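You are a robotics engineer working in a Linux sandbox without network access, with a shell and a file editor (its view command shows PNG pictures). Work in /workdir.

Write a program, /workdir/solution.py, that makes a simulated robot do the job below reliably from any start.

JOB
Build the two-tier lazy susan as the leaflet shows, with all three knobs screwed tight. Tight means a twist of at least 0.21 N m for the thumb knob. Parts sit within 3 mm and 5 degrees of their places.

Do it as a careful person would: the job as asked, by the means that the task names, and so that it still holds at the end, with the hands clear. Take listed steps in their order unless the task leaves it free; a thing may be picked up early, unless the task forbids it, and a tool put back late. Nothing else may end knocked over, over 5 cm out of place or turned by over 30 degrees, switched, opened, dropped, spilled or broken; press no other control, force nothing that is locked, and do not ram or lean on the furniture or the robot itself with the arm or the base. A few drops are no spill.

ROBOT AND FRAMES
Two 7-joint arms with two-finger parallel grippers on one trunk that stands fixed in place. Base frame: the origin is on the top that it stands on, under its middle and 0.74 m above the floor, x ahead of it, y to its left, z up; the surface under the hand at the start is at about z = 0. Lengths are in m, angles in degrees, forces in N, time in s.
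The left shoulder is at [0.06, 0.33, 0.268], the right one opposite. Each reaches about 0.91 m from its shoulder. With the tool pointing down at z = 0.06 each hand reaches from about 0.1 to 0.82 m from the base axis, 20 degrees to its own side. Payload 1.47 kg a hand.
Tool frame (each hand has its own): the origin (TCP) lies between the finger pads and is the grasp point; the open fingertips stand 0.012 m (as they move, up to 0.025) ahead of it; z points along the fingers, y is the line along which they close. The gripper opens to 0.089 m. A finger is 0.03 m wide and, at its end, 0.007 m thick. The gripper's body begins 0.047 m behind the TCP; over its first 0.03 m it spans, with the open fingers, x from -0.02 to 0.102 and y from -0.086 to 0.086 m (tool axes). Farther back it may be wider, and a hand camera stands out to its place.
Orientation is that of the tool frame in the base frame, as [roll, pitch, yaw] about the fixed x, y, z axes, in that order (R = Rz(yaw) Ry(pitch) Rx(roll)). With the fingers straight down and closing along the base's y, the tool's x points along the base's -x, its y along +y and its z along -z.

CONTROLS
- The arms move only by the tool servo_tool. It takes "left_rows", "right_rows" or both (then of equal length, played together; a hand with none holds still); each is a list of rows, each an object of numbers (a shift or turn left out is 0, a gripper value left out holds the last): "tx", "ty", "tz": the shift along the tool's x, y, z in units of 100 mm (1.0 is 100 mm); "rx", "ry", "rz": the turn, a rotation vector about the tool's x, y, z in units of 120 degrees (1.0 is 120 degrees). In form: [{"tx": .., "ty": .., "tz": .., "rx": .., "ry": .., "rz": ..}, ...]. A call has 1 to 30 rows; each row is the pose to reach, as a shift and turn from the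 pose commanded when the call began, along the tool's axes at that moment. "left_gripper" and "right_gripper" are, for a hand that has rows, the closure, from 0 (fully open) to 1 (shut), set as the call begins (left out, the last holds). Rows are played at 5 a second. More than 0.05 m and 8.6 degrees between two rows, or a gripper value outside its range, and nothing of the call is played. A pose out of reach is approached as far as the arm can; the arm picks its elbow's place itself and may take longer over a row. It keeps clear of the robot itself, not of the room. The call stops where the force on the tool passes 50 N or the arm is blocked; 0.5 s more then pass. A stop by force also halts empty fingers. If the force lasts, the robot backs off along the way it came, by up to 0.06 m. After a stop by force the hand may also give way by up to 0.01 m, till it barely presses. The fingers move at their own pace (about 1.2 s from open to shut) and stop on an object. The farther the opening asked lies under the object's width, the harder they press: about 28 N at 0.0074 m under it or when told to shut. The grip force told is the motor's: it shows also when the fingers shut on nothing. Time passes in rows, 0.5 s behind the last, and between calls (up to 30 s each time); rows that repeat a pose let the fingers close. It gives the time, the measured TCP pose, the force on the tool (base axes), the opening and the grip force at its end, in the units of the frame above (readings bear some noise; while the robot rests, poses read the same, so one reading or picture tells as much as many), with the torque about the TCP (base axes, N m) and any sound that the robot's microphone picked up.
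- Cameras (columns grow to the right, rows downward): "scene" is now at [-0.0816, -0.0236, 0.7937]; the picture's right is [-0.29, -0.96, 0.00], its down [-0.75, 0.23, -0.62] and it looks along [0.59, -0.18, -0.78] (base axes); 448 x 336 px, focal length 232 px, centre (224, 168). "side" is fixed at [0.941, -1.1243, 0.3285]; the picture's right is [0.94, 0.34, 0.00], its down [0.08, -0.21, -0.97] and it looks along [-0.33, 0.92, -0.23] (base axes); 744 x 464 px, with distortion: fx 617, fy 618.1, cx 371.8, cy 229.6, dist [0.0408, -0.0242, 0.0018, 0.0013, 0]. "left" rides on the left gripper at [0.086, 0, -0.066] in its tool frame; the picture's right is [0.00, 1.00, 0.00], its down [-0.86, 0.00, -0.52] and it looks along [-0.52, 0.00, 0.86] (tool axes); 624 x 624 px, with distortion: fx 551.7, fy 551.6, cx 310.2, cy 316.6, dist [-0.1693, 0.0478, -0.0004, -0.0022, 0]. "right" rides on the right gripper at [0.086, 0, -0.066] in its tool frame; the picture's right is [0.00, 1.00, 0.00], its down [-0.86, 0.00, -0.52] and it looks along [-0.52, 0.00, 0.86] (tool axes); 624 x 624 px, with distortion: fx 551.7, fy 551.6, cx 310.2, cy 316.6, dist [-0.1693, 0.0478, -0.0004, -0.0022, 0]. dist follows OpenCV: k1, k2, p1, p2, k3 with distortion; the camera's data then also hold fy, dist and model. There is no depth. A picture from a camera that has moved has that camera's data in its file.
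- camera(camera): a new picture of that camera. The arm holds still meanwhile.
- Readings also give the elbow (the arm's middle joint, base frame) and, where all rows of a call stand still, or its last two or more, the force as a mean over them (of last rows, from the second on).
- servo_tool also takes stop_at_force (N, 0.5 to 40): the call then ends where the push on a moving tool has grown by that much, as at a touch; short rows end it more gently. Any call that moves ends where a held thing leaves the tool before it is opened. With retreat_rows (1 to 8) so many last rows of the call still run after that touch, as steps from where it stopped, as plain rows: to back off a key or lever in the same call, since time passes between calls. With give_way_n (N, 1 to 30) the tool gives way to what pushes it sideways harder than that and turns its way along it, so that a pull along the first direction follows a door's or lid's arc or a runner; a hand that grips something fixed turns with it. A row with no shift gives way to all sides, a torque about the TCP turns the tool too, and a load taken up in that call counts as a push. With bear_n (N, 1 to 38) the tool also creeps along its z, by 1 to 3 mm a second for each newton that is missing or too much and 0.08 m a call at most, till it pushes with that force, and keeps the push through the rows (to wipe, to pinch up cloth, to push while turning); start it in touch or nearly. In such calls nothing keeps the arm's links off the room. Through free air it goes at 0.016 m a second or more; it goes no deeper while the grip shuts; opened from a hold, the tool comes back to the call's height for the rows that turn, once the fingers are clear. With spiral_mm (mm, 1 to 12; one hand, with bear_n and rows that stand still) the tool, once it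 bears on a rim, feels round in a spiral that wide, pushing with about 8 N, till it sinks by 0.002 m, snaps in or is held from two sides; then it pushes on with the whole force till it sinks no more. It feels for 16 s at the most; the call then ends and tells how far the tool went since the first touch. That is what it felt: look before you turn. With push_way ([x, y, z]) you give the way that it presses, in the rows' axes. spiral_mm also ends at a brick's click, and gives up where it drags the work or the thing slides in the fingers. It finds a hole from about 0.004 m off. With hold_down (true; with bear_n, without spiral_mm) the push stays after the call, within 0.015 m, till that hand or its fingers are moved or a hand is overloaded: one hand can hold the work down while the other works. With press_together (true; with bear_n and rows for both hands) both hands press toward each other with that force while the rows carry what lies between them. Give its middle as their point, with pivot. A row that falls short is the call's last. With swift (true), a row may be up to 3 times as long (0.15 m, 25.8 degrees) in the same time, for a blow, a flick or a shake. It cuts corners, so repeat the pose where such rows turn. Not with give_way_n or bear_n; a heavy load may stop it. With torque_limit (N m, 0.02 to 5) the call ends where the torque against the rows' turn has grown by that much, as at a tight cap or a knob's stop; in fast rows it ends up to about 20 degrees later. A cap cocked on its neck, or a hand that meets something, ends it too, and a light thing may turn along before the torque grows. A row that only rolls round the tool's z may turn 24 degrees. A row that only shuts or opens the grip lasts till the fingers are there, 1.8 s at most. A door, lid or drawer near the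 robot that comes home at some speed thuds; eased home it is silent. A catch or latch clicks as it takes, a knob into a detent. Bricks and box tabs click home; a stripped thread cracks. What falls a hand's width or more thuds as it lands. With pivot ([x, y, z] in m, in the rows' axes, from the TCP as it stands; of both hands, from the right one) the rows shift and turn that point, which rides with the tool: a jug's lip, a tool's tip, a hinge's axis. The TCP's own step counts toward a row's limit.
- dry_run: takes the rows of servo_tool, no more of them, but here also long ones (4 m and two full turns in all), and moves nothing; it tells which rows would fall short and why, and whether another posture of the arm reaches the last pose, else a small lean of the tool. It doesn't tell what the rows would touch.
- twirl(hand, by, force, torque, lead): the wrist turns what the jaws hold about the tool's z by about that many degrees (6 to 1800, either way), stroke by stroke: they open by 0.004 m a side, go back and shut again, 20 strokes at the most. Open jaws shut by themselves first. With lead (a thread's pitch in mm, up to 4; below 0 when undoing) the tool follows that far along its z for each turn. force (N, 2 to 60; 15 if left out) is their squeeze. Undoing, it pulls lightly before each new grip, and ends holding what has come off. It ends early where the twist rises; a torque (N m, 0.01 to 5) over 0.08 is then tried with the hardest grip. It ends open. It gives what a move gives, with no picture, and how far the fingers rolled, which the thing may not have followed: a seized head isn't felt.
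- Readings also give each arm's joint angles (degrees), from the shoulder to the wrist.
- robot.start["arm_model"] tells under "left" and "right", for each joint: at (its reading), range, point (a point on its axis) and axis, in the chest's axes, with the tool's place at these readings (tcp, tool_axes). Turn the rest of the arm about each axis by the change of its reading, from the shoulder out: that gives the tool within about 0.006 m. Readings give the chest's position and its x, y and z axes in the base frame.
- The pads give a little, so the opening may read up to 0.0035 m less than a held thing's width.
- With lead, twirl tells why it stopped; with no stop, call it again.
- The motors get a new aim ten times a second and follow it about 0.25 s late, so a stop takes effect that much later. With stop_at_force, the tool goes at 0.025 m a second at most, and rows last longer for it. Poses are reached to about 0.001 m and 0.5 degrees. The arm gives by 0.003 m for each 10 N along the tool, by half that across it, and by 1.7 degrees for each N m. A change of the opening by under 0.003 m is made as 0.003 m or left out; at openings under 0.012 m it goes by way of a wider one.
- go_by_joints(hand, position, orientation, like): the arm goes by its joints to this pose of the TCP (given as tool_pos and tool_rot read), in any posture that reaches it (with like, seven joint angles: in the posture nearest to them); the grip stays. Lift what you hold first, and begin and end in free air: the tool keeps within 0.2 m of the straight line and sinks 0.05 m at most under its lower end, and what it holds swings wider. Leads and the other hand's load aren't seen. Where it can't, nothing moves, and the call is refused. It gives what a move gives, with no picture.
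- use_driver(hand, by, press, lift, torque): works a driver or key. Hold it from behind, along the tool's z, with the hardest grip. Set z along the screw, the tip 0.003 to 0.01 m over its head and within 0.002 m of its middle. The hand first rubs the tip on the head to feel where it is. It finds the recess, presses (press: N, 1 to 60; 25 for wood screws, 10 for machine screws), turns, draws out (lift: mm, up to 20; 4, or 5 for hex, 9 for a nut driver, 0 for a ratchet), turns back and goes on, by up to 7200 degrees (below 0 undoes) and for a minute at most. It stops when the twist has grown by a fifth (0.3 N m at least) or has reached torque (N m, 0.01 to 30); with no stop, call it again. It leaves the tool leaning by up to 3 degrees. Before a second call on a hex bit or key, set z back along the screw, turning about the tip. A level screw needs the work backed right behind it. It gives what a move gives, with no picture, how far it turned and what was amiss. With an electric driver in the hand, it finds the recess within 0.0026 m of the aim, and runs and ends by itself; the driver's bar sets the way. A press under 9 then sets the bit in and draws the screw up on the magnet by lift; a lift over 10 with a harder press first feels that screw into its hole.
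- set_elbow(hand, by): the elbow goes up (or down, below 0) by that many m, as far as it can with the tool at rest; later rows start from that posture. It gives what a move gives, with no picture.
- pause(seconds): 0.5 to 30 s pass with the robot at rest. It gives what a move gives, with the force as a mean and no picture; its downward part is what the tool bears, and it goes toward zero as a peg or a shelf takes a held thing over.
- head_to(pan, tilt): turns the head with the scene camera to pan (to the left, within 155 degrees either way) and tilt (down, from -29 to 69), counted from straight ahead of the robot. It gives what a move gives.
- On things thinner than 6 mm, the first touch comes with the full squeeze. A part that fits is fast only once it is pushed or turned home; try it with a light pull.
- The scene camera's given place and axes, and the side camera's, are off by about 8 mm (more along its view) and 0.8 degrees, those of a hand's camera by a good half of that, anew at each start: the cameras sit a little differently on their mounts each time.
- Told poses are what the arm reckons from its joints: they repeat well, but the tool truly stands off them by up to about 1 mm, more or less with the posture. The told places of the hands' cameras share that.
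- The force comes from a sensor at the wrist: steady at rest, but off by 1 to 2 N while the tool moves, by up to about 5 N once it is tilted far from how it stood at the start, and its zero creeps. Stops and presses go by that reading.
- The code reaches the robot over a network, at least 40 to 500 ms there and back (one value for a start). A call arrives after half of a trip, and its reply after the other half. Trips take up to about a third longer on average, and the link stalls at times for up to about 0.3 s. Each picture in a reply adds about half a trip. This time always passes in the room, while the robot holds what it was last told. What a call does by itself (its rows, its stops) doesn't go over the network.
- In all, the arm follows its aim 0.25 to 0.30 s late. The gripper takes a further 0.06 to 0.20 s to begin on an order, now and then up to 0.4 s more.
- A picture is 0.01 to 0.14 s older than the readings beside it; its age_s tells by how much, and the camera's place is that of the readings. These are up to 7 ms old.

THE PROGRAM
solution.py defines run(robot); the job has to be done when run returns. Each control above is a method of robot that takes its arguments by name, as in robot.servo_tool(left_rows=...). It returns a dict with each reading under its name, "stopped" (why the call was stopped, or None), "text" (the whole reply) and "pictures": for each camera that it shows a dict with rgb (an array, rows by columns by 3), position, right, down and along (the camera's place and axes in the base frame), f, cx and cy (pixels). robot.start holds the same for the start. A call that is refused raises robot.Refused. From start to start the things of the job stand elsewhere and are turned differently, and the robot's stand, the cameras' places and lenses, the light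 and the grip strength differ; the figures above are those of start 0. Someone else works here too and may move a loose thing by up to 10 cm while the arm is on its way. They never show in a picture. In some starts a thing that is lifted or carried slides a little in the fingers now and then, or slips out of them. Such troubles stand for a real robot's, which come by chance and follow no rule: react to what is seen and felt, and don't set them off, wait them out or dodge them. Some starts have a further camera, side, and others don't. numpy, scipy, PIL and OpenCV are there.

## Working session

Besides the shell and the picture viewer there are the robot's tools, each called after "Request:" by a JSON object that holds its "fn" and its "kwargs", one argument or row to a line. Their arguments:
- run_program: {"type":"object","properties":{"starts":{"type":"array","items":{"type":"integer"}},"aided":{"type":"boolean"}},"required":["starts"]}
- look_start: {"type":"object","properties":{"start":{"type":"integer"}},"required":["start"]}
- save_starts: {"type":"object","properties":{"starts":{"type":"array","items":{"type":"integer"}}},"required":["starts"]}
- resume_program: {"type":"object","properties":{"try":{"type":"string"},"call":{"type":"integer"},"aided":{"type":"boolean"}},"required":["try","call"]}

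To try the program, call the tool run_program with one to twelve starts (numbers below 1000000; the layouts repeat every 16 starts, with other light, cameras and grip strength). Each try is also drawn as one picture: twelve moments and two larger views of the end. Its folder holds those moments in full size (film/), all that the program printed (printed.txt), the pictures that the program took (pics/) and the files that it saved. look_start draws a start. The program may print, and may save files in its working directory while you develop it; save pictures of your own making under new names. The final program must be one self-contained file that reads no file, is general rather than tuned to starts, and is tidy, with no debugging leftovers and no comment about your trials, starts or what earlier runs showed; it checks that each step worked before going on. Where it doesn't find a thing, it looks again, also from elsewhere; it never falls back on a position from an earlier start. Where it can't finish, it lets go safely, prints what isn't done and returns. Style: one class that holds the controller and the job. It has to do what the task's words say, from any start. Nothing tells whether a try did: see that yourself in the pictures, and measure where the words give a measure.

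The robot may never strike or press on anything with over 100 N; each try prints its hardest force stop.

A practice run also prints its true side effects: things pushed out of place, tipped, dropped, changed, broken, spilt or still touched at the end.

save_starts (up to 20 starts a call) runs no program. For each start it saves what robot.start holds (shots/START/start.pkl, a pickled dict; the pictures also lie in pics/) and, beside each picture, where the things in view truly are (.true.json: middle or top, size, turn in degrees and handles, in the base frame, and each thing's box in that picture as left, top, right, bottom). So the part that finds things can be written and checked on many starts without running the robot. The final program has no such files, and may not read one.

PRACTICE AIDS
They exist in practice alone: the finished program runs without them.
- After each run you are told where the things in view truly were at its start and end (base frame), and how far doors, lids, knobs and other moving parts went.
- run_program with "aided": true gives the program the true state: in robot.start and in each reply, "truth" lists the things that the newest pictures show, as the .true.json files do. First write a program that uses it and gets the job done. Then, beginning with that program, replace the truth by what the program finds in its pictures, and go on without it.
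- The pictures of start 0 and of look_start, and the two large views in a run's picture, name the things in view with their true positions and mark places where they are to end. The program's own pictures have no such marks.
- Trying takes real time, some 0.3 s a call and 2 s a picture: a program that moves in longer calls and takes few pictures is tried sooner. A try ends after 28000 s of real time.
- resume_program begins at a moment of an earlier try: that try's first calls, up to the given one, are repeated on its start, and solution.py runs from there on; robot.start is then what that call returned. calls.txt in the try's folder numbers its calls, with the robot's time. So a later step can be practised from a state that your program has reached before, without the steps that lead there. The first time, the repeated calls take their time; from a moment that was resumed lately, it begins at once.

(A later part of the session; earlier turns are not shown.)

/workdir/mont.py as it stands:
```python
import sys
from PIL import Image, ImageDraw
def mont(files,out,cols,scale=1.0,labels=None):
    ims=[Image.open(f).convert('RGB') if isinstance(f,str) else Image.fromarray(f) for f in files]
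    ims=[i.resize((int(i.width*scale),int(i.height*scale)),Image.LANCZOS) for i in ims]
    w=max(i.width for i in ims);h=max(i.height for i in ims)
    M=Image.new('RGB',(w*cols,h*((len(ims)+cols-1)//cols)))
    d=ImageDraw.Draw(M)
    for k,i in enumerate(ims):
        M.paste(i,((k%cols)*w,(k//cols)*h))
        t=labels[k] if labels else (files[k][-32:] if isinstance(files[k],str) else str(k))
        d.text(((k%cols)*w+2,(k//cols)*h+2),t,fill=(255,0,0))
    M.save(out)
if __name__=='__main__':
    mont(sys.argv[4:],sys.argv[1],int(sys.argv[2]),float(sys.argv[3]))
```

View /workdir/v/scenes.png

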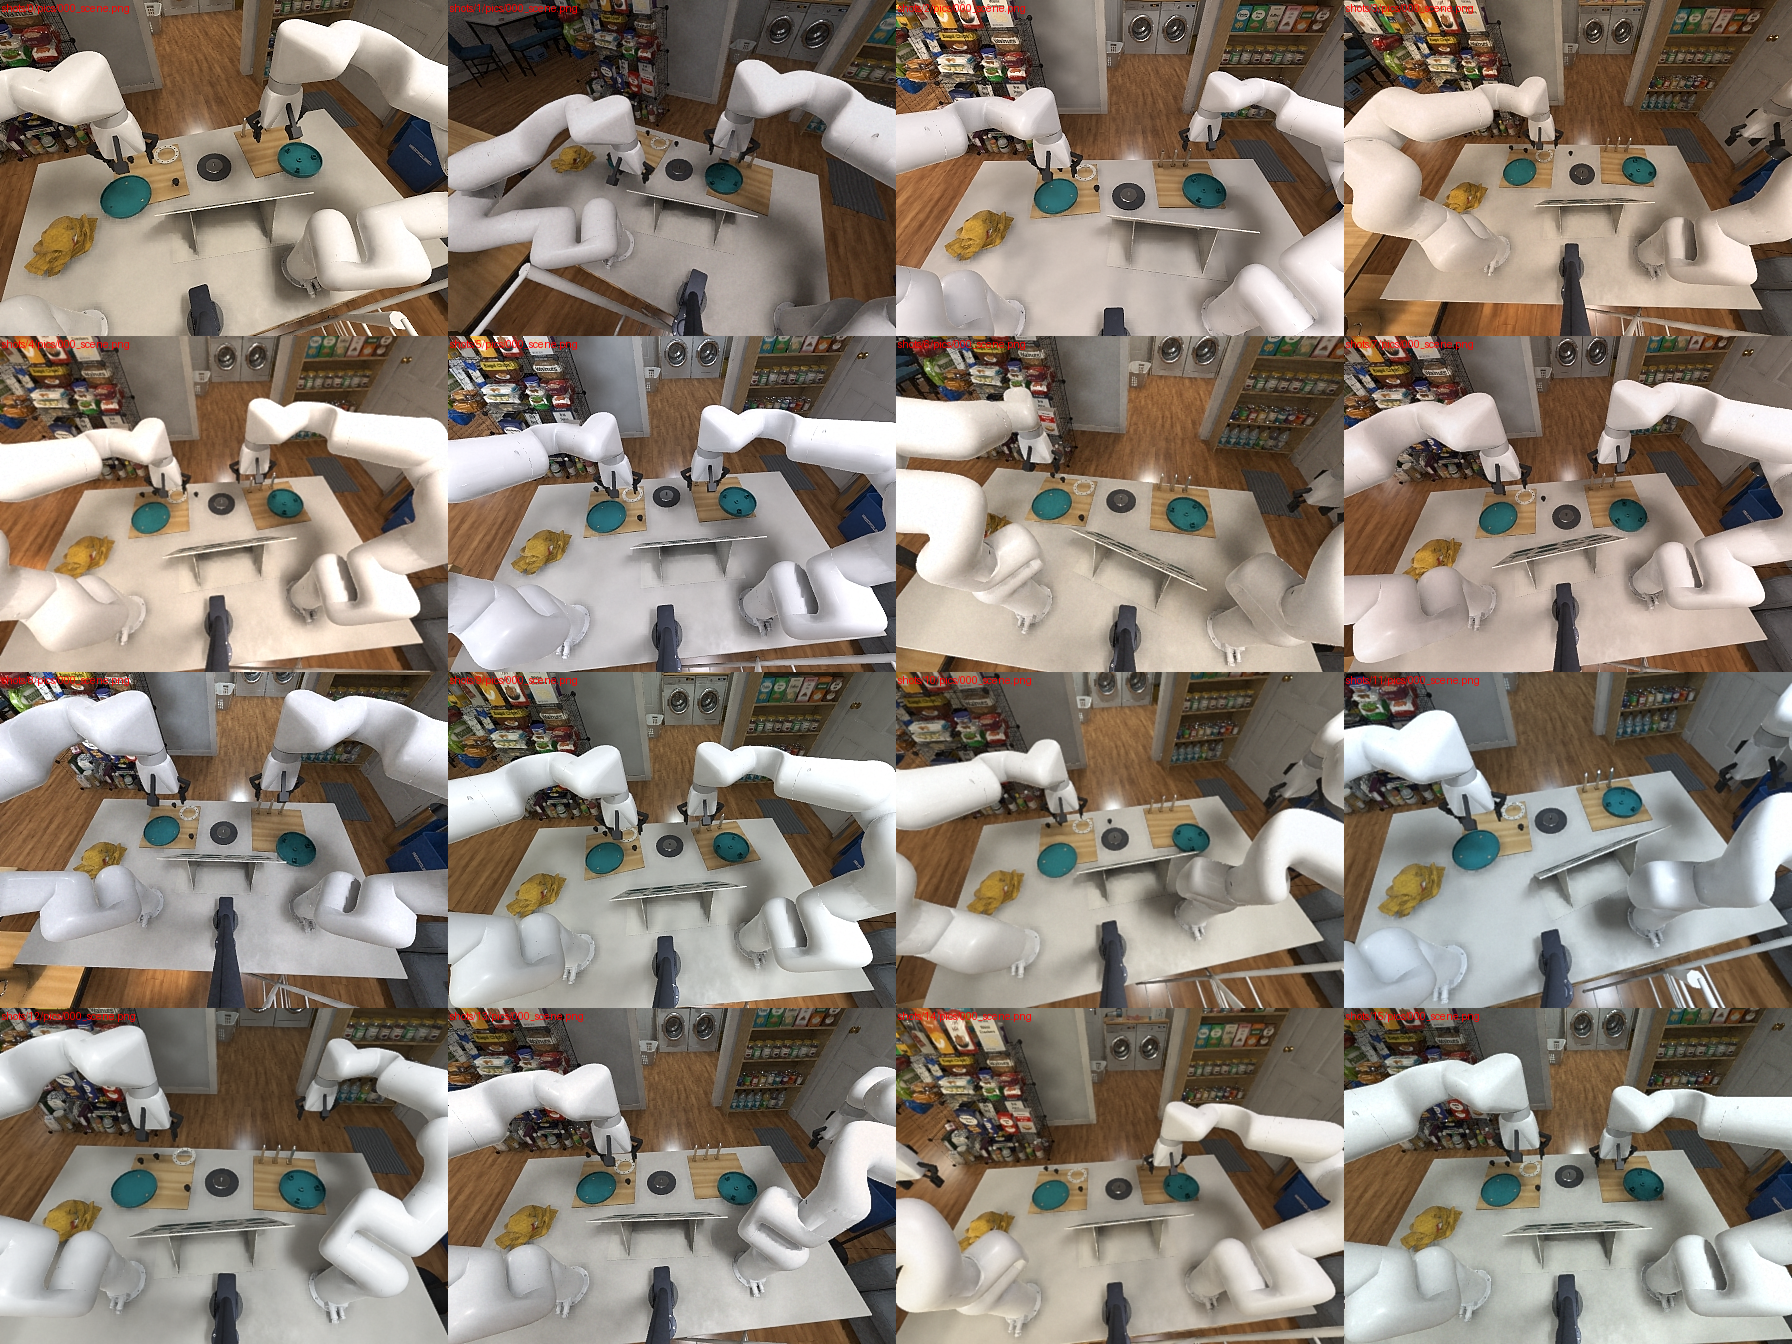

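View /workdir/v/sides.png

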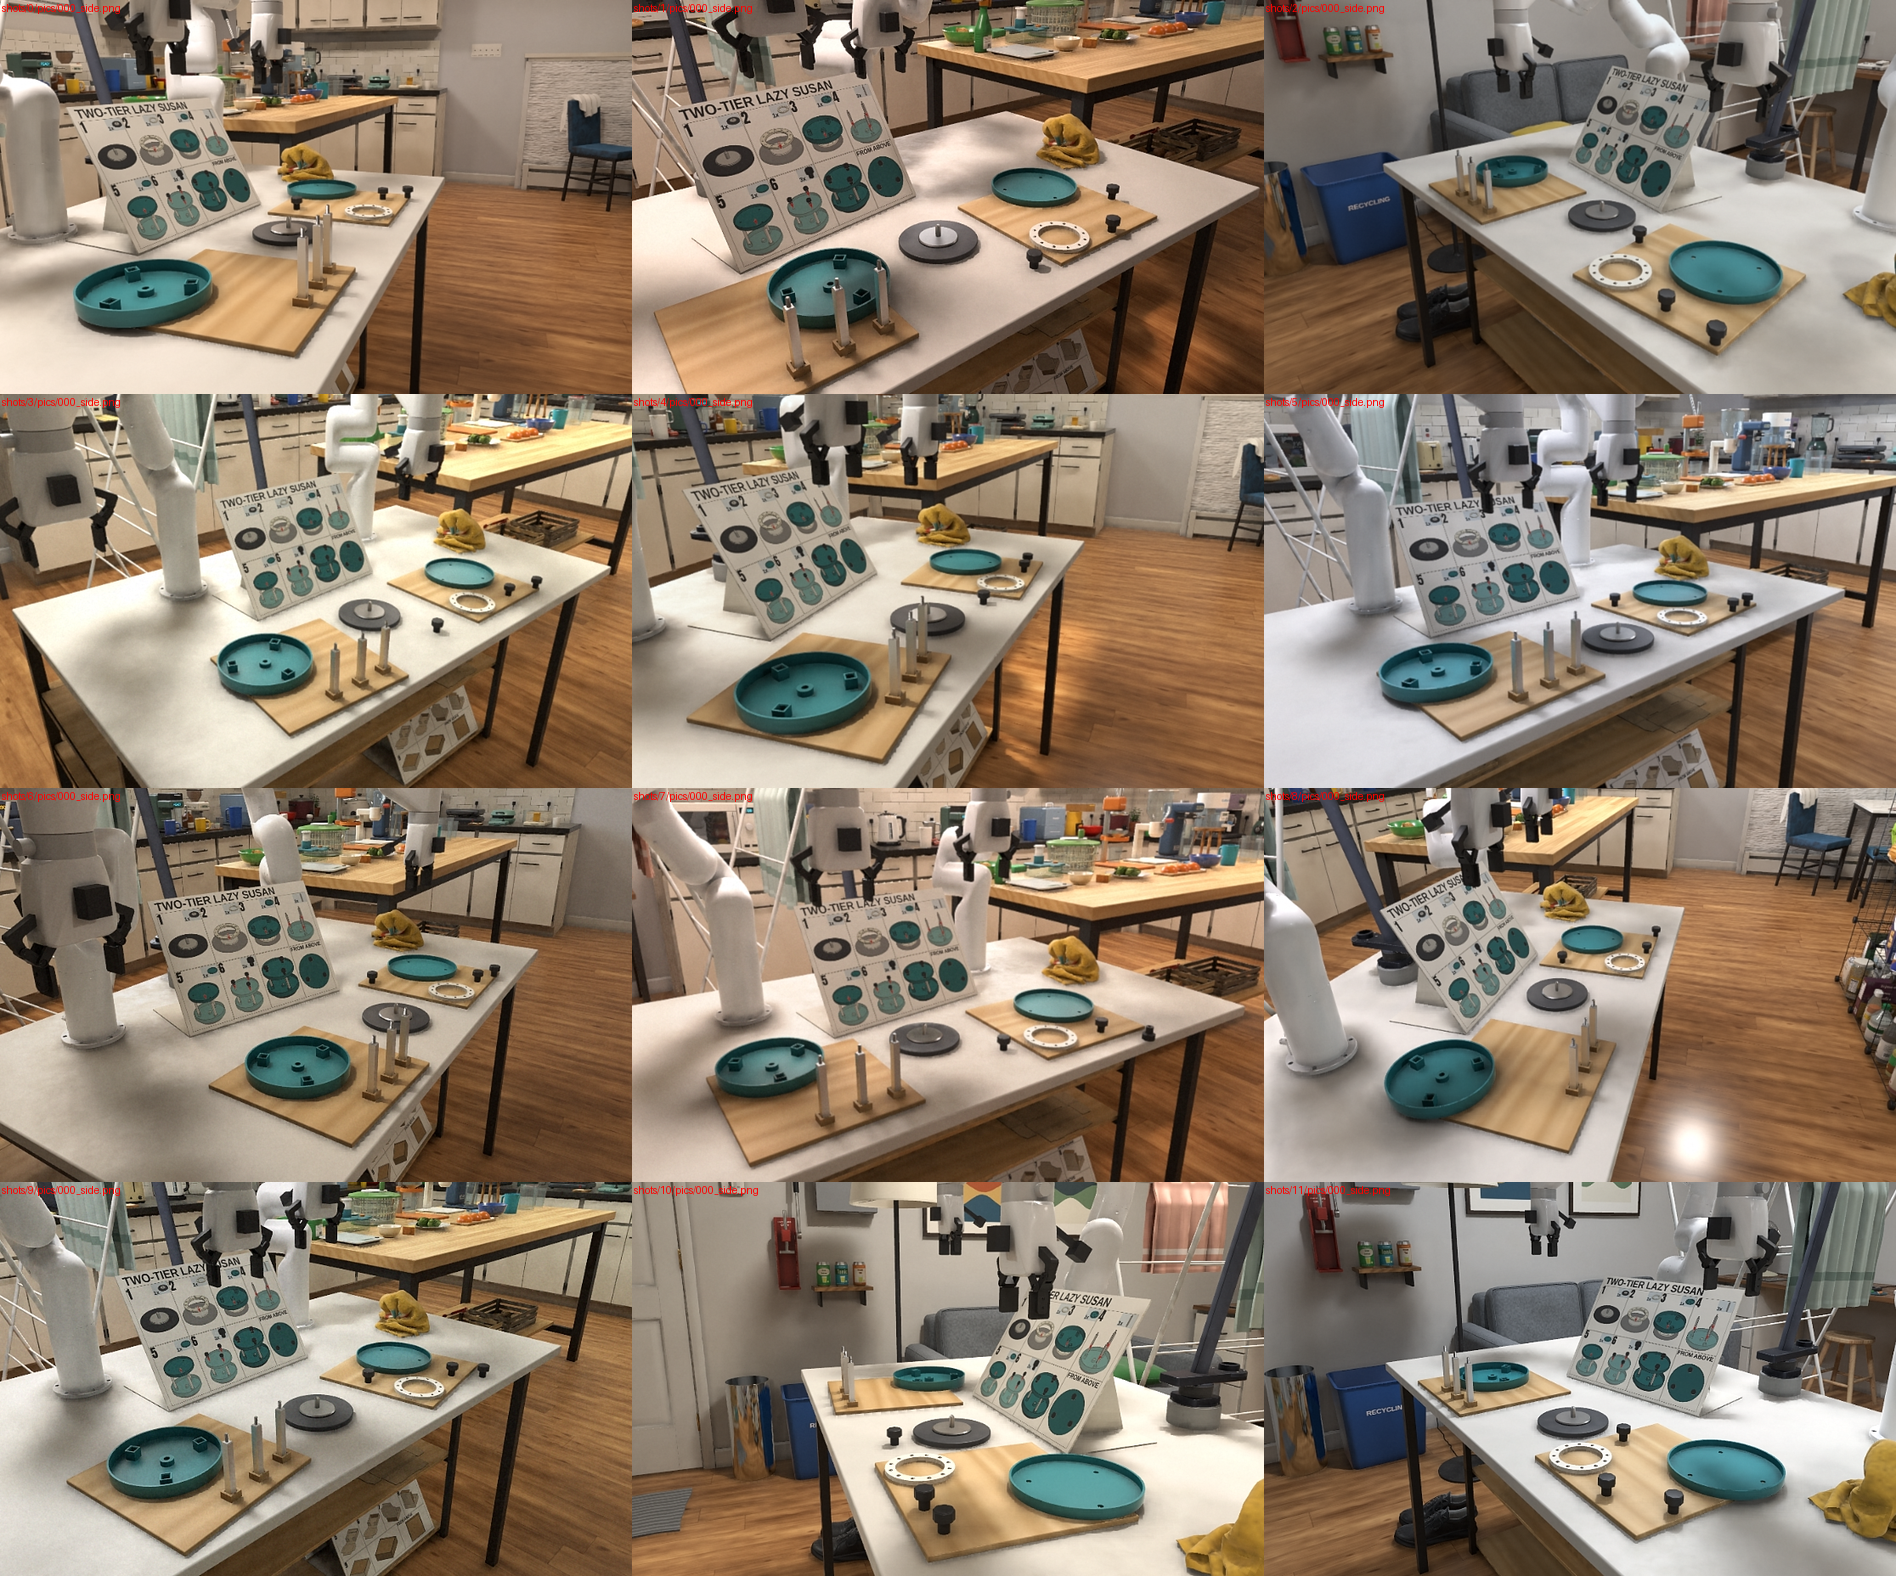

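```bash
cd /workdir; cat > tr.py <<'E'
import json,glob,pickle,sys
def truth(s):
    out=[]
    for f in glob.glob(f'/workdir/shots/{s}/pics/*.true.json'):
        for t in json.load(open(f))['things']:
            if not any(o['name']==t['name'] and o.get('centre',o.get('top'))==t.get('centre',t.get('top')) for o in out): out.append(t)
    return sorted(out,key=lambda t:t['name'])
if __name__=='__main__':
  for s in map(int,sys.argv[1:]):
    d=pickle.load(open(f'shots/{s}/start.pkl','rb'))
    print('---',s,d['left_tool_pos'],d['right_tool_pos'],d['chest position'],d['head pan, tilt'],list(d['pictures']))
    for t in truth(s): print('  ',t['name'],t.get('centre',t.get('top')),t.get('size'),t.get('yaw'),t.get('foot_top_z'), t.get('tilt') or '')
E
python3 tr.py 0 1 2 3 4 5 16
```

```text
--- 0 [0.379, 0.0978, 0.3126] [0.3523, -0.3004, 0.3365] [0.0, -0.0, 0.268] [-16.7, 51.7] ['scene', 'right', 'left', 'side']
   ball ring [0.66, 0.025, 0.014] [0.11, 0.11, 0.01] 90.0 [0.009, 0.019] 
   lazy susan base [0.538, -0.164, 0.021] [0.15, 0.15, 0.041] 109.0 [0.0, 0.041] 
   lazy susan leaflet [0.256, -0.152, 0.133] [0.42, 0.193, 0.265] 83.0 [0.0, 0.265] 
   lower tier [0.464, -0.532, 0.021] [0.19, 0.19, 0.024] -66.0 [0.009, 0.033] 
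   lower tier board [0.579, -0.458, 0.011] [0.29, 0.29, 0.021] 91.0 [0.0, 0.021] 
   small yellow t-shirt [0.352, 0.411, 0.032] None None None 
   square post [0.683, -0.347, 0.066] [0.012, 0.012, 0.114] 91.0 [0.009, 0.123] 
   square post [0.688, -0.412, 0.066] [0.012, 0.012, 0.114] 91.0 [0.009, 0.123] 
   square post [0.689, -0.477, 0.066] [0.012, 0.012, 0.114] 91.0 [0.009, 0.123] 
   thumb knob [0.66, 0.177, 0.024] [0.028, 0.028, 0.03] 6.0 [0.009, 0.039] 
   thumb knob [0.717, 0.217, 0.024] [0.028, 0.028, 0.03] -18.0 [0.009, 0.039] 
   thumb knob [0.488, 0.007, 0.024] [0.028, 0.028, 0.03] 93.0 [0.009, 0.039] 
   upper tier [0.484, 0.203, 0.017] [0.19, 0.19, 0.016] -91.0 [0.009, 0.025] 
   upper tier board [0.575, 0.11, 0.005] [0.29, 0.29, 0.009] 90.0 [0.0, 0.009] 
--- 1 [0.2352, 0.3132, 0.2749] [0.3896, 0.0364, 0.3409] [0.0001, -0.0001, 0.268] [22.6, 50.9] ['scene', 'right', 'left', 'side']
   ball ring [0.66, 0.425, 0.014] [0.11, 0.11, 0.01] 90.0 [0.009, 0.019] 
   lazy susan base [0.521, 0.246, 0.021] [0.15, 0.15, 0.041] -25.0 [0.0, 0.041] 
   lazy susan leaflet [0.264, 0.109, 0.133] [0.42, 0.193, 0.265] 100.0 [0.0, 0.265] 
   lower tier [0.546, 0.012, 0.021] [0.19, 0.19, 0.024] 169.0 [0.009, 0.033] 
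   lower tier board [0.571, -0.078, 0.011] [0.29, 0.29, 0.021] 89.0 [0.0, 0.021] 
   square post [0.677, 0.031, 0.066] [0.012, 0.012, 0.114] 89.0 [0.009, 0.123] 
   square post [0.681, -0.034, 0.066] [0.012, 0.012, 0.114] 89.0 [0.009, 0.123] 
   square post [0.68, -0.099, 0.066] [0.012, 0.012, 0.114] 89.0 [0.009, 0.123] 
   thumb knob [0.703, 0.527, 0.024] [0.028, 0.028, 0.03] -18.0 [0.009, 0.039] 
   thumb knob [0.612, 0.65, 0.024] [0.028, 0.028, 0.03] -14.0 [0.009, 0.039] 
   thumb knob [0.689, 0.328, 0.015] [0.028, 0.028, 0.03] -23.0 [0.0, 0.03] 
   upper tier [0.473, 0.552, 0.017] [0.19, 0.19, 0.016] -91.0 [0.009, 0.025] 
--- 2 [0.4275, 0.1789, 0.272] [0.5772, -0.3274, 0.2511] [-0.0001, 0.0002, 0.2679] [-1.3, 45.7] ['scene', 'right', 'left', 'side']
   ball ring [0.67, 0.141, 0.014] [0.11, 0.11, 0.01] 96.0 [0.009, 0.019] 
   lazy susan base [0.53, -0.067, 0.021] [0.15, 0.15, 0.041] -8.0 [0.0, 0.041] 
   lazy susan leaflet [0.29, -0.193, 0.133] [0.42, 0.193, 0.265] 82.0 [0.0, 0.265] 
   lower tier [0.547, -0.409, 0.021] [0.19, 0.19, 0.024] 175.0 [0.009, 0.033] 
   lower tier board [0.607, -0.344, 0.011] [0.29, 0.29, 0.021] 89.0 [0.0, 0.021] 
   small yellow t-shirt [0.352, 0.511, 0.032] None None None 
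   square post [0.715, -0.236, 0.066] [0.012, 0.012, 0.114] 89.0 [0.009, 0.123] 
   square post [0.719, -0.301, 0.066] [0.012, 0.012, 0.114] 89.0 [0.009, 0.123] 
   square post [0.717, -0.366, 0.066] [0.012, 0.012, 0.114] 89.0 [0.009, 0.123] 
   thumb knob [0.687, 0.263, 0.024] [0.028, 0.028, 0.03] -84.0 [0.009, 0.039] 
   thumb knob [0.694, 0.361, 0.024] [0.028, 0.028, 0.03] 12.0 [0.009, 0.039] 
   thumb knob [0.558, 0.077, 0.024] [0.028, 0.028, 0.03] 164.0 [0.009, 0.039] 
   upper tier [0.529, 0.255, 0.017] [0.19, 0.19, 0.016] 61.0 [0.009, 0.025] 
   upper tier board [0.577, 0.217, 0.005] [0.29, 0.29, 0.009] 96.0 [0.0, 0.009] 
--- 3 [0.4459, 0.1248, 0.272] [0.4279, -0.6922, 0.3149] [-0.0, -0.0001, 0.2681] [1.1, 53.1] ['scene', 'right', 'left', 'side']
   ball ring [0.61, 0.175, 0.014] [0.11, 0.11, 0.01] 90.0 [0.009, 0.019] 
   lazy susan base [0.478, -0.058, 0.021] [0.15, 0.15, 0.041] -89.0 [0.0, 0.041] 
   lazy susan leaflet [0.22, -0.074, 0.133] [0.42, 0.193, 0.265] 93.0 [0.0, 0.265] 
   lower tier [0.501, -0.387, 0.021] [0.19, 0.19, 0.024] 156.0 [0.009, 0.033] 
   square post [0.664, -0.216, 0.066] [0.012, 0.012, 0.114] 86.0 [0.009, 0.123] 
   square post [0.664, -0.281, 0.066] [0.012, 0.012, 0.114] 86.0 [0.009, 0.123] 
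   square post [0.66, -0.346, 0.066] [0.012, 0.012, 0.114] 86.0 [0.009, 0.123] 
   thumb knob [0.64, 0.295, 0.024] [0.028, 0.028, 0.03] -90.0 [0.009, 0.039] 
   thumb knob [0.662, 0.393, 0.024] [0.028, 0.028, 0.03] 149.0 [0.009, 0.039] 
   thumb knob [0.627, 0.009, 0.015] [0.028, 0.028, 0.03] 112.0 [0.0, 0.03] 
   upper tier [0.482, 0.303, 0.017] [0.19, 0.19, 0.016] 55.0 [0.009, 0.025] 
   upper tier board [0.525, 0.26, 0.005] [0.29, 0.29, 0.009] 90.0 [0.0, 0.009] 
--- 4 [0.4371, 0.1514, 0.2528] [0.4342, -0.16, 0.2967] [0.0, 0.0001, 0.268] [-4.6, 51.8] ['scene', 'right', 'left', 'side']
   ball ring [0.624, 0.19, 0.014] [0.11, 0.11, 0.01] 94.0 [0.009, 0.019] 
   lazy susan base [0.552, -0.053, 0.021] [0.15, 0.15, 0.041] -68.0 [0.0, 0.041] 
   lazy susan leaflet [0.225, -0.054, 0.133] [0.42, 0.193, 0.265] 94.0 [0.0, 0.265] 
   lower tier [0.517, -0.391, 0.021] [0.19, 0.19, 0.024] -169.0 [0.009, 0.033] 
   lower tier board [0.532, -0.341, 0.011] [0.29, 0.29, 0.021] 97.0 [0.0, 0.021] 
   square post [0.624, -0.22, 0.066] [0.012, 0.012, 0.114] 97.0 [0.009, 0.123] 
   square post [0.636, -0.284, 0.066] [0.012, 0.012, 0.114] 97.0 [0.009, 0.123] 
   square post [0.643, -0.349, 0.066] [0.012, 0.012, 0.114] 97.0 [0.009, 0.123] 
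   thumb knob [0.645, 0.312, 0.024] [0.028, 0.028, 0.03] -86.0 [0.009, 0.039] 
   thumb knob [0.636, 0.376, 0.024] [0.028, 0.028, 0.03] -86.0 [0.009, 0.039] 
   thumb knob [0.621, 0.083, 0.015] [0.028, 0.028, 0.03] 171.0 [0.0, 0.03] 
   upper tier [0.487, 0.309, 0.017] [0.19, 0.19, 0.016] 59.0 [0.009, 0.025] 
   upper tier board [0.533, 0.269, 0.005] [0.29, 0.29, 0.009] 94.0 [0.0, 0.009] 
--- 5 [0.4432, 0.1336, 0.2619] [0.4311, -0.1697, 0.2753] [0.0002, -0.0001, 0.2678] [-5.1, 51.3] ['scene', 'right', 'left', 'side']
   ball ring [0.647, 0.14, 0.014] [0.11, 0.11, 0.01] 93.0 [0.009, 0.019] 
   lazy susan base [0.624, -0.041, 0.021] [0.15, 0.15, 0.041] -81.0 [0.0, 0.041] 
   lazy susan leaflet [0.258, -0.118, 0.133] [0.42, 0.193, 0.265] 90.0 [0.0, 0.265] 
   lower tier [0.545, -0.404, 0.021] [0.19, 0.19, 0.024] -157.0 [0.009, 0.033] 
   lower tier board [0.593, -0.329, 0.011] [0.29, 0.29, 0.021] 92.0 [0.0, 0.021] 
   square post [0.694, -0.216, 0.066] [0.012, 0.012, 0.114] 92.0 [0.009, 0.123] 
   square post [0.701, -0.28, 0.066] [0.012, 0.012, 0.114] 92.0 [0.009, 0.123] 
   square post [0.703, -0.345, 0.066] [0.012, 0.012, 0.114] 92.0 [0.009, 0.123] 
   thumb knob [0.689, 0.275, 0.024] [0.028, 0.028, 0.03] 166.0 [0.009, 0.039] 
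   thumb knob [0.689, 0.335, 0.024] [0.028, 0.028, 0.03] 120.0 [0.009, 0.039] 
   thumb knob [0.477, 0.096, 0.024] [0.028, 0.028, 0.03] -92.0 [0.009, 0.039] 
   upper tier [0.512, 0.26, 0.017] [0.19, 0.19, 0.016] 58.0 [0.009, 0.025] 
   upper tier board [0.557, 0.22, 0.005] [0.29, 0.29, 0.009] 93.0 [0.0, 0.009] 
--- 16 [0.4106, 0.5241, 0.2857] [0.3584, -0.2924, 0.3419] [0.0, 0.0, 0.268] [-13.0, 51.7] ['scene', 'right', 'left', 'side']
   ball ring [0.66, 0.025, 0.014] [0.11, 0.11, 0.01] 90.0 [0.009, 0.019] 
   lazy susan base [0.538, -0.164, 0.021] [0.15, 0.15, 0.041] 109.0 [0.0, 0.041] 
   lazy susan leaflet [0.256, -0.152, 0.133] [0.42, 0.193, 0.265] 83.0 [0.0, 0.265] 
   lower tier [0.464, -0.532, 0.021] [0.19, 0.19, 0.024] -66.0 [0.009, 0.033] 
   lower tier board [0.579, -0.458, 0.011] [0.29, 0.29, 0.021] 91.0 [0.0, 0.021] 
   small yellow t-shirt [0.352, 0.411, 0.032] None None None 
   square post [0.683, -0.347, 0.066] [0.012, 0.012, 0.114] 91.0 [0.009, 0.123] 
   square post [0.688, -0.412, 0.066] [0.012, 0.012, 0.114] 91.0 [0.009, 0.123] 
   square post [0.689, -0.477, 0.066] [0.012, 0.012, 0.114] 91.0 [0.009, 0.123] 
   thumb knob [0.66, 0.177, 0.024] [0.028, 0.028, 0.03] 6.0 [0.009, 0.039] 
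   thumb knob [0.717, 0.217, 0.024] [0.028, 0.028, 0.03] -18.0 [0.009, 0.039] 
   thumb knob [0.488, 0.007, 0.024] [0.028, 0.028, 0.03] 93.0 [0.009, 0.039] 
   upper tier [0.484, 0.203, 0.017] [0.19, 0.19, 0.016] -91.0 [0.009, 0.025] 
```

```bash
cd /workdir; python3 - <<'E'
from tr import *
for s in range(16):
    T=truth(s)
    if s<4: T+= [t for t in truth(s+16) if not any(o['name']==t['name'] and o['centre']==t['centre'] for o in T)]
    g=lambda n:' '.join('(%.2f,%.2f%s)'%(t['centre'][0],t['centre'][1],',%d'%t['yaw'] if n in('lower tier','upper tier','lazy susan leaflet') else '') for t in T if t['name']==n)
    print(s,'B',g('lazy susan base'),'R',g('ball ring'),'L',g('lower tier'),'U',g('upper tier'),'leaf',g('lazy susan leaflet'),'\n    P',g('square post'),'K',g('thumb knob'),[t['foot_top_z'][0] for t in T if t['name'] in('ball ring','lower tier','upper tier')],[t['tilt'] for t in T if t.get('tilt')], set(tuple(t['size']) for t in T if 'size' in t and t['name'] in('square post','lower tier')))
E
```

```text
0 B (0.54,-0.16) R (0.66,0.03) L (0.46,-0.53,-66) U (0.48,0.20,-91) leaf (0.26,-0.15,83) 
    P (0.68,-0.35) (0.69,-0.41) (0.69,-0.48) K (0.66,0.18) (0.72,0.22) (0.49,0.01) [0.009, 0.009, 0.009] [] {(0.012, 0.012, 0.114), (0.19, 0.19, 0.024)}
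1 B (0.52,0.25) R (0.66,0.42) L (0.55,0.01,169) U (0.47,0.55,-91) leaf (0.26,0.11,100) 
    P (0.68,0.03) (0.68,-0.03) (0.68,-0.10) K (0.70,0.53) (0.61,0.65) (0.69,0.33) [0.009, 0.009, 0.009] [] {(0.012, 0.012, 0.114), (0.19, 0.19, 0.024)}
2 B (0.53,-0.07) R (0.67,0.14) L (0.55,-0.41,175) U (0.53,0.26,61) leaf (0.29,-0.19,82) 
    P (0.71,-0.24) (0.72,-0.30) (0.72,-0.37) K (0.69,0.26) (0.69,0.36) (0.56,0.08) [0.009, 0.009, 0.009] [] {(0.012, 0.012, 0.114), (0.19, 0.19, 0.024)}
3 B (0.48,-0.06) R (0.61,0.17) L (0.50,-0.39,156) U (0.48,0.30,55) leaf (0.22,-0.07,93) 
    P (0.66,-0.22) (0.66,-0.28) (0.66,-0.35) K (0.64,0.29) (0.66,0.39) (0.63,0.01) [0.009, 0.009, 0.009] [] {(0.012, 0.012, 0.114), (0.19, 0.19, 0.024)}
4 B (0.55,-0.05) R (0.62,0.19) L (0.52,-0.39,-169) U (0.49,0.31,59) leaf (0.23,-0.05,94) 
    P (0.62,-0.22) (0.64,-0.28) (0.64,-0.35) K (0.65,0.31) (0.64,0.38) (0.62,0.08) [0.009, 0.009, 0.009] [] {(0.012, 0.012, 0.114), (0.19, 0.19, 0.024)}
5 B (0.62,-0.04) R (0.65,0.14) L (0.55,-0.40,-157) U (0.51,0.26,58) leaf (0.26,-0.12,90) 
    P (0.69,-0.22) (0.70,-0.28) (0.70,-0.34) K (0.69,0.28) (0.69,0.34) (0.48,0.10) [0.009, 0.009, 0.009] [] {(0.012, 0.012, 0.114), (0.19, 0.19, 0.024)}
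6 B (0.57,0.08) R (0.62,0.28) L (0.52,-0.23,109) U (0.49,0.41,55) leaf  
    P (0.67,-0.11) (0.67,-0.17) (0.67,-0.24) K (0.65,0.41) (0.68,0.47) (0.42,0.25) [0.009, 0.009, 0.009] [] {(0.012, 0.012, 0.114), (0.19, 0.19, 0.024)}
7 B (0.41,-0.04) R (0.57,0.17) L (0.38,-0.36,-93) U (0.44,0.30,54) leaf (0.18,-0.00,96) 
    P (0.58,-0.20) (0.59,-0.27) (0.59,-0.33) K (0.60,0.29) (0.67,0.36) (0.54,0.07) [0.009, 0.009, 0.009] [180] {(0.012, 0.012, 0.114), (0.19, 0.19, 0.024)}
8 B (0.43,0.02) R (0.56,0.23) L (0.34,-0.34,-45) U (0.43,0.35,55) leaf (0.20,0.02,90) 
    P (0.58,-0.17) (0.58,-0.24) (0.58,-0.30) K (0.60,0.32) (0.61,0.45) (0.39,0.19) [0.009, 0.009, 0.009] [] {(0.012, 0.012, 0.114), (0.19, 0.19, 0.024)}
9 B (0.54,-0.04) R (0.63,0.19) L (0.50,-0.37,119) U (0.48,0.29,66) leaf (0.21,-0.05,92) 
    P (0.62,-0.21) (0.64,-0.28) (0.65,-0.34) K (0.63,0.32) (0.68,0.38) (0.52,0.14) [0.009, 0.009, 0.009] [] {(0.012, 0.012, 0.114), (0.19, 0.19, 0.024)}
10 B (0.50,-0.09) R (0.61,0.07) L (0.42,-0.48,75) U (0.41,0.21,-2) leaf (0.25,-0.13,91) 
    P (0.65,-0.32) (0.65,-0.39) (0.65,-0.45) K (0.64,0.20) (0.64,0.26) (0.61,-0.08) [0.009, 0.009, 0.009] [] {(0.012, 0.012, 0.114), (0.19, 0.19, 0.024)}
11 B (0.56,-0.09) R (0.65,0.07) L (0.59,-0.44,3) U (0.47,0.24,-103) leaf (0.26,-0.20,101) 
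    P (0.71,-0.29) (0.72,-0.35) (0.72,-0.42) K (0.69,0.19) (0.63,0.28) (0.54,0.05) [0.009, 0.009, 0.009] [] {(0.012, 0.012, 0.114), (0.19, 0.19, 0.024)}
12 B (0.47,0.03) R (0.61,0.22) L (0.44,-0.31,-175) U (0.42,0.40,-88) leaf (0.19,0.05,97) 
    P (0.59,-0.14) (0.59,-0.21) (0.59,-0.28) K (0.59,0.34) (0.56,0.41) (0.42,0.18) [0.009, 0.009, 0.009] [] {(0.012, 0.012, 0.114), (0.19, 0.19, 0.024)}
13 B (0.49,-0.02) R (0.61,0.17) L (0.42,-0.39,-62) U (0.48,0.30,55) leaf (0.22,-0.00,87) 
    P (0.63,-0.21) (0.64,-0.28) (0.64,-0.34) K (0.66,0.29) (0.72,0.39) (0.49,0.15) [0.009, 0.009, 0.009] [180] {(0.012, 0.012, 0.114), (0.19, 0.19, 0.024)}
14 B (0.55,-0.06) R (0.66,0.17) L (0.52,-0.39,-138) U (0.53,0.30,55) leaf (0.26,-0.07,91) 
    P (0.68,-0.21) (0.69,-0.28) (0.69,-0.34) K (0.69,0.29) (0.72,0.36) (0.55,0.15) [0.009, 0.009, 0.009] [] {(0.012, 0.012, 0.114), (0.19, 0.19, 0.024)}
15 B (0.56,-0.03) R (0.61,0.17) L (0.48,-0.39,26) U (0.48,0.30,55) leaf (0.20,-0.04,90) 
    P (0.64,-0.21) (0.65,-0.28) (0.65,-0.34) K (0.64,0.29) (0.65,0.38) (0.47,0.12) [0.009, 0.009, 0.009] [] {(0.012, 0.012, 0.114), (0.19, 0.19, 0.024)}
```

```bash
cd /workdir; python3 tr.py 7 13 | grep -E "knob|---"; python3 - <<'E'
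from PIL import Image
from mont import mont
import numpy as np, json
ims=[]
for s in (7,13):
  for c in ('side','left'):
    im=Image.open(f'shots/{s}/pics/000_{c}.png').convert('RGB')
    for t in json.load(open(f'shots/{s}/pics/000_{c}.true.json'))['things']:
        if t['name']=='thumb knob':
            b=t['box'];cx,cy=(b[0]+b[2])//2,(b[1]+b[3])//2; r=max(b[2]-b[0],b[3]-b[1])
            ims.append(np.array(im.crop((cx-r,cy-r,cx+r,cy+r)).resize((200,200),Image.BICUBIC)))
mont(ims,'v/a.png',6)
E
```

```text
--- 7 [0.3608, 0.1509, 0.332] [0.4133, -0.208, 0.3238] [-0.0001, 0.0, 0.268] [-5.4, 54.0] ['scene', 'right', 'left', 'side']
   thumb knob [0.599, 0.292, 0.024] [0.028, 0.028, 0.03] -91.0 [0.009, 0.039] 
   thumb knob [0.667, 0.363, 0.015] [0.028, 0.028, 0.03] -107.0 [0.0, 0.03] 180
   thumb knob [0.537, 0.071, 0.015] [0.028, 0.028, 0.03] -145.0 [0.0, 0.03] 
--- 13 [0.3737, 0.1177, 0.3203] [0.4365, -0.6829, 0.2686] [-0.0001, -0.0, 0.268] [-4.9, 51.9] ['scene', 'right', 'left', 'side']
   thumb knob [0.662, 0.292, 0.024] [0.028, 0.028, 0.03] -128.0 [0.009, 0.039] 
   thumb knob [0.717, 0.391, 0.015] [0.028, 0.028, 0.03] -167.0 [0.0, 0.03] 180
   thumb knob [0.495, 0.148, 0.024] [0.028, 0.028, 0.03] -90.0 [0.009, 0.039] Traceback (most recent call last):
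  File "<stdin>", line 10, in <module>
KeyError: 'box'
```

View /workdir/v/a.png

```text
The path /workdir/v/a.png does not exist. Please provide a valid path.
```

```bash
cd /workdir; python3 - <<'E'
from PIL import Image
from mont import mont
import numpy as np, json
ims=[];lab=[]
for s in (7,13):
  for c in ('side','left'):
    im=Image.open(f'shots/{s}/pics/000_{c}.png').convert('RGB')
    for t in json.load(open(f'shots/{s}/pics/000_{c}.true.json'))['things']:
        if t['name']=='thumb knob':
            if 'box' not in t: print(t); continue
            b=t['box'];cx,cy=(b[0]+b[2])//2,(b[1]+b[3])//2; r=max(b[2]-b[0],b[3]-b[1])
            ims.append(np.array(im.crop((cx-r,cy-r,cx+r,cy+r)).resize((200,200),Image.BICUBIC)));lab.append(f'{s} {c} {t["tilt"]}')
mont(ims,'v/a.png',6,labels=lab)
E
```

```text
{'name': 'thumb knob', 'centre': [0.717, 0.391, 0.015], 'size': [0.028, 0.028, 0.03], 'yaw': -167.0, 'tilt': 180, 'foot_top_z': [0.0, 0.03]}
```

View /workdir/v/a.png

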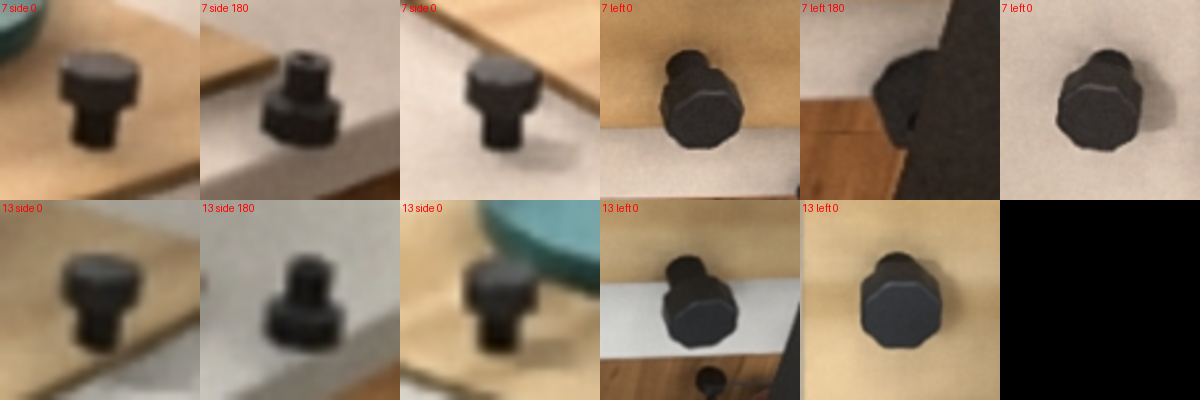

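```bash
cd /workdir; cat > lib.py <<'E'
import numpy as np, cv2, pickle
from scipy.spatial.transform import Rotation as Rot
def down(yaw,tilt=0.0):
    return Rot.from_euler('xyz',[180,0,yaw],degrees=True).as_matrix()@Rot.from_euler('y',tilt,degrees=True).as_matrix()
class Ctl:
    def __init__(s,robot):
        s.robot=robot; s.r=robot.start
    def pose(s,h):
        return np.array(s.r[h+'_tool_pos']),Rot.from_euler('xyz',s.r[h+'_tool_rot'],degrees=True).as_matrix()
    def rows(s,h,p,R=None,step=0.04,astep=8,hold=0):
        p0,R0=s.pose(h)
        if R is None:R=R0
        d=R0.T@(np.array(p)-p0); w=Rot.from_matrix(R0.T@R).as_rotvec(degrees=True)
        n=int(max(1,np.ceil(np.linalg.norm(d)/step),np.ceil(np.linalg.norm(w)/astep)))
        rows=[dict(zip(('tx','ty','tz','rx','ry','rz'),map(float,np.r_[d*10*k/n,w/120*k/n]))) for k in range(1,n+1)]
        return rows+[rows[-1]]*hold
    def move(s,h,p,R=None,grip=None,step=0.04,hold=0,astep=8,**kw):
        for _ in range(4):
            rows=s.rows(h,p,R,step,astep,hold=hold)
            if grip is not None: kw[h+'_gripper']=grip
            s.r=s.robot.servo_tool(**{h+'_rows':rows[:30]},**kw)
            if len(rows)<=30 or s.r['stopped']:break
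        s.show(h,'move')
        return s.r
    def rel(s,h,rows,grip=None,**kw):
        if grip is not None: kw[h+'_gripper']=grip
        s.r=s.robot.servo_tool(**{h+'_rows':rows},**kw); s.show(h,'rel'); return s.r
    def show(s,h,tag=''):
        r=s.r
        print(tag,h[0],'t%.1f'%r['time'],r[h+'_tool_pos'],r[h+'_tool_rot'],'F',r[h+'_wrist_force'],'T',r[h+'_wrist_torque'],'gap',r[h+'_finger_gap'],r[h+'_grasp_force'],r['stopped'] or '')
    def snap(s,h,name=None):
        s.r=s.robot.camera(camera=h)
        if name: pickle.dump(s.r,open(name+'.pkl','wb'))
        return s.r['pictures'][h]
    def look(s,h,target,dist,yaw,tilt=0,name=None):
        R=down(yaw,tilt)
        cam=np.array(target)-dist*R@np.array([-0.517,0,0.856])
        s.move(h,cam-R@np.array([0.086,0,-0.066]),R,hold=1)
        return s.snap(h,name)
E
cat > e1.py <<'E'
def run(robot):
    c=Ctl(robot)
    c.move('right',[0.45,-0.25,0.36],down(90))
    print(c.r['text'],c.r.keys(),c.r['pictures'].keys())
    c.move('right',[0.48,-0.17,0.33],down(0))
    c.look('right',[0.28,-0.155,0.13],0.42,-7,-25,'leaf0')
    c.look('right',[0.26,-0.26,0.17],0.25,-7,-25,'leaf1')
    c.look('right',[0.28,-0.06,0.17],0.25,-7,-25,'leaf2')
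    c.look('right',[0.32,-0.06,0.06],0.25,-7,-15,'leaf3')
    c.look('right',[0.30,-0.26,0.06],0.25,-7,-15,'leaf4')
    print(c.r['text'])
    c.move('right',[0.5,-0.2,0.25],down(90))
    c.look('right',[0.538,-0.164,0.02],0.22,150,0,'base')
    c.look('right',[0.464,-0.532,0.02],0.26,150,0,'lower')
    c.move('right',[0.5,-0.45,0.25],down(150))
    c.look('right',[0.688,-0.412,0.08],0.25,170,-20,'posts')
    c.look('left',[0.66,0.025,0.015],0.22,180,0,'ring')
    c.look('left',[0.66,0.177,0.03],0.2,180,0,'knob')
    c.look('left',[0.484,0.203,0.015],0.26,180,0,'upper')
E
cat lib.py e1.py > solution.py
```

```text
(no output)
```

Request:
{"fn": "run_program", "kwargs": {
  "starts": [0],
  "aided": true
}}

```text
start 0: the program crashed; ended at 8 s after 4 calls; force stops 0; side effects: none; picture: runs/003_start0/film.png
truly, at the start (base frame, m): lazy susan base middle [0.538, -0.164, 0.021], turned 109.0 degrees; ball ring middle [0.66, 0.025, 0.014], turned 90.0 degrees; lower tier middle [0.464, -0.532, 0.021], turned -66.0 degrees; square post middle [0.683, -0.347, 0.066], turned 91.0 degrees; square post middle [0.688, -0.412, 0.066], turned 91.0 degrees; square post middle [0.689, -0.477, 0.066], turned 91.0 degrees; upper tier middle [0.484, 0.203, 0.017], turned -91.0 degrees; thumb knob middle [0.66, 0.177, 0.024], turned 6.0 degrees; thumb knob middle [0.717, 0.217, 0.024], turned -18.0 degrees; thumb knob middle [0.488, 0.007, 0.024], turned 93.0 degrees; lazy susan leaflet middle [0.256, -0.152, 0.133], turned 83.0 degrees; upper tier board middle [0.575, 0.11, 0.005], turned 90.0 degrees; small yellow t-shirt middle [0.352, 0.411, 0.032], its own corners (two of the hem, then the upper outer ends) [[0.431, 0.415, 0.001], [0.359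, 0.407, 0.001], [0.303, 0.509, 0.001], [0.407, 0.334, 0.001]], the middle of its top edge [0.268, 0.434, 0.005], 21% lying open; lower tier board middle [0.579, -0.458, 0.011], turned 91.0 degrees
truly, at the end (base frame, m): lazy susan base middle [0.538, -0.164, 0.021], turned 109.0 degrees; ball ring middle [0.66, 0.025, 0.014], turned 90.0 degrees; lower tier middle [0.464, -0.532, 0.021], turned -66.0 degrees; square post middle [0.683, -0.347, 0.066], turned 91.0 degrees; square post middle [0.688, -0.412, 0.066], turned 91.0 degrees; square post middle [0.689, -0.477, 0.066], turned 91.0 degrees; upper tier middle [0.484, 0.203, 0.017], turned -91.0 degrees; thumb knob middle [0.66, 0.177, 0.024], turned 6.0 degrees; thumb knob middle [0.717, 0.217, 0.024], turned -18.0 degrees; thumb knob middle [0.488, 0.007, 0.024], turned 93.0 degrees; lazy susan leaflet middle [0.256, -0.152, 0.133], turned 83.0 degrees; upper tier board middle [0.575, 0.11, 0.005], turned 90.0 degrees; small yellow t-shirt middle [0.352, 0.411, 0.032], its own corners (two of the hem, then the upper outer ends) [[0.431, 0.415, 0.001], [0.359, 0.407, 0.001], [0.303, 0.509, 0.001], [0.407, 0.334, 0.001]], the middle of its top edge [0.268, 0.434, 0.005], 21% lying open; lower tier board middle [0.579, -0.458, 0.011], turned 91.0 degrees
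[-0.5, 0.3, -0.1] T [-0.04, -0.06, 0.0] gap 0.0888 0.0 
time: 3.2
left_tool_pos: [0.379, 0.0978, 0.3126]
left_tool_rot: [180.0, 0.0, 179.9]
left_wrist_force: [0.1, 0.0, -0.2]
left_wrist_torque: [-0.01, 0.01, 0.0]
left_finger_gap: 0.0888
left_grasp_force: 0.1
left_joint angles: [52.6, -17.1, -14.3, 119.9, -4.3, 76.7, -140.2]
left_elbow: [0.048, 0.3681, 0.563]
right_tool_pos: [0.4501, -0.2497, 0.3601]
right_tool_rot: [179.9, 0.2, 89.9]
right_wrist_force: [-0.5, 0.3, -0.1]
right_wrist_torque: [-0.04, -0.06, 0.0]
right_finger_gap: 0.0888
right_grasp_force: 0.0
right_joint angles: [57.9, -20.3, -37.5, 110.7, -12.4, 85.7, -66.8]
right_elbow: [0.0539, -0.4001, 0.5569]
right joints allow a turn about the tool's z of: [250.0, -160.0]
chest position: [0.0, -0.0, 0.268]
chest axes: [[1.0, 0.0, 0.0], [0.0, 1.0, 0.0], [0.0, 0.0, 1.0]]
head pan, tilt: [-16.7, 51.7] dict_keys(['stopped', 'text', 'time', 'left_tool_pos', 'left_tool_rot', 'left_wrist_force', 'left_wrist_torque', 'left_finger_gap', 'left_grasp_force', 'left_joint angles', 'left_elbow', 'right_tool_pos', 'right_tool_rot', 'right_wrist_force', 'right_wrist_torque', 'right_finger_gap', 'right_grasp_force', 'right_joint angles', 'right_elbow', "right joints allow a turn about the tool's z of", 'chest position', 'chest axes', 'head pan, tilt', 'truth', 'pictures']) dict_keys([])
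move r t6.3 [0.48, -0.1702, 0.3297] [180.0, 0.3, 0.2] F [0.1, 0.0, -0.1] T [-0.01, 0.01, 0.0] gap 0.0888 0.0 
move r t8.0 [0.5215, -0.1843, 0.3406] [-179.7, 24.7, -6.9] F [-0.2, 0.0, 0.0] T [-0.01, -0.03, 0.0] gap 0.0888 0.0 
Traceback (most recent call last):
  File "solution.py", line 46, in run
    c.look('right',[0.26,-0.26,0.17],0.25,-7,-25,'leaf1')
    ~~~~~~^^^^^^^^^^^^^^^^^^^^^^^^^^^^^^^^^^^^^^^^^^^^^^^
  File "solution.py", line 38, in look
    s.move(h,cam-R@np.array([0.086,0,-0.066]),R,hold=1)
    ~~~~~~^^^^^^^^^^^^^^^^^^^^^^^^^^^^^^^^^^^^^^^^^^^^^
  File "solution.py", line 19, in move
    rows=s.rows(h,p,R,step,astep,hold=hold)
  File "solution.py", line 11, in rows
    p0,R0=s.pose(h)
          ~~~~~~^^^
  File "solution.py", line 9, in pose
    return np.array(s.r[h+'_tool_pos']),Rot.from_euler('xyz',s.r[h+'_tool_rot'],degrees=True).as_matrix()
                    ~~~^^^^^^^^^^^^^^^
KeyError: 'right_tool_pos'
```

```bash
cd /workdir; python3 - <<'E'
s=open('lib.py').read()
s=s.replace("""        s.r=s.robot.camera(camera=h)
        if name: pickle.dump(s.r,open(name+'.pkl','wb'))
        return s.r['pictures'][h]""","""        r=s.robot.camera(camera=h)
        if name: pickle.dump({**s.r,**r},open(name+'.pkl','wb'))
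        s.truth=r.get('truth')
        return r['pictures'][h]""")
open('lib.py','w').write(s)
s=open('e1.py').read()
s='\n'.join(l for l in s.split('\n') if 'print(' not in l)
open('e1.py','w').write(s)
E
cat lib.py e1.py > solution.py; ls -R runs/003_start0 | head -30; cat runs/003_start0/calls.txt | cut -c1-200
```

```text
runs/003_start0:
calls.txt
film
film.png
leaf0.pkl
pics
printed.txt
solution.py

runs/003_start0/film:
00_0s.png
01_0s.png
02_0s.png
03_6s.png
04_6s.png
05_6s.png
06_6s.png
07_6s.png
08_6s.png
09_8s.png
10_8s.png
11_8s.png

runs/003_start0/pics:
000_left.json
000_left.png
000_right.json
000_right.png
000_scene.json
000_scene.png
1 3.2 s servo_tool
2 6.3 s servo_tool
3 8.0 s servo_tool
4 8.2 s camera
```

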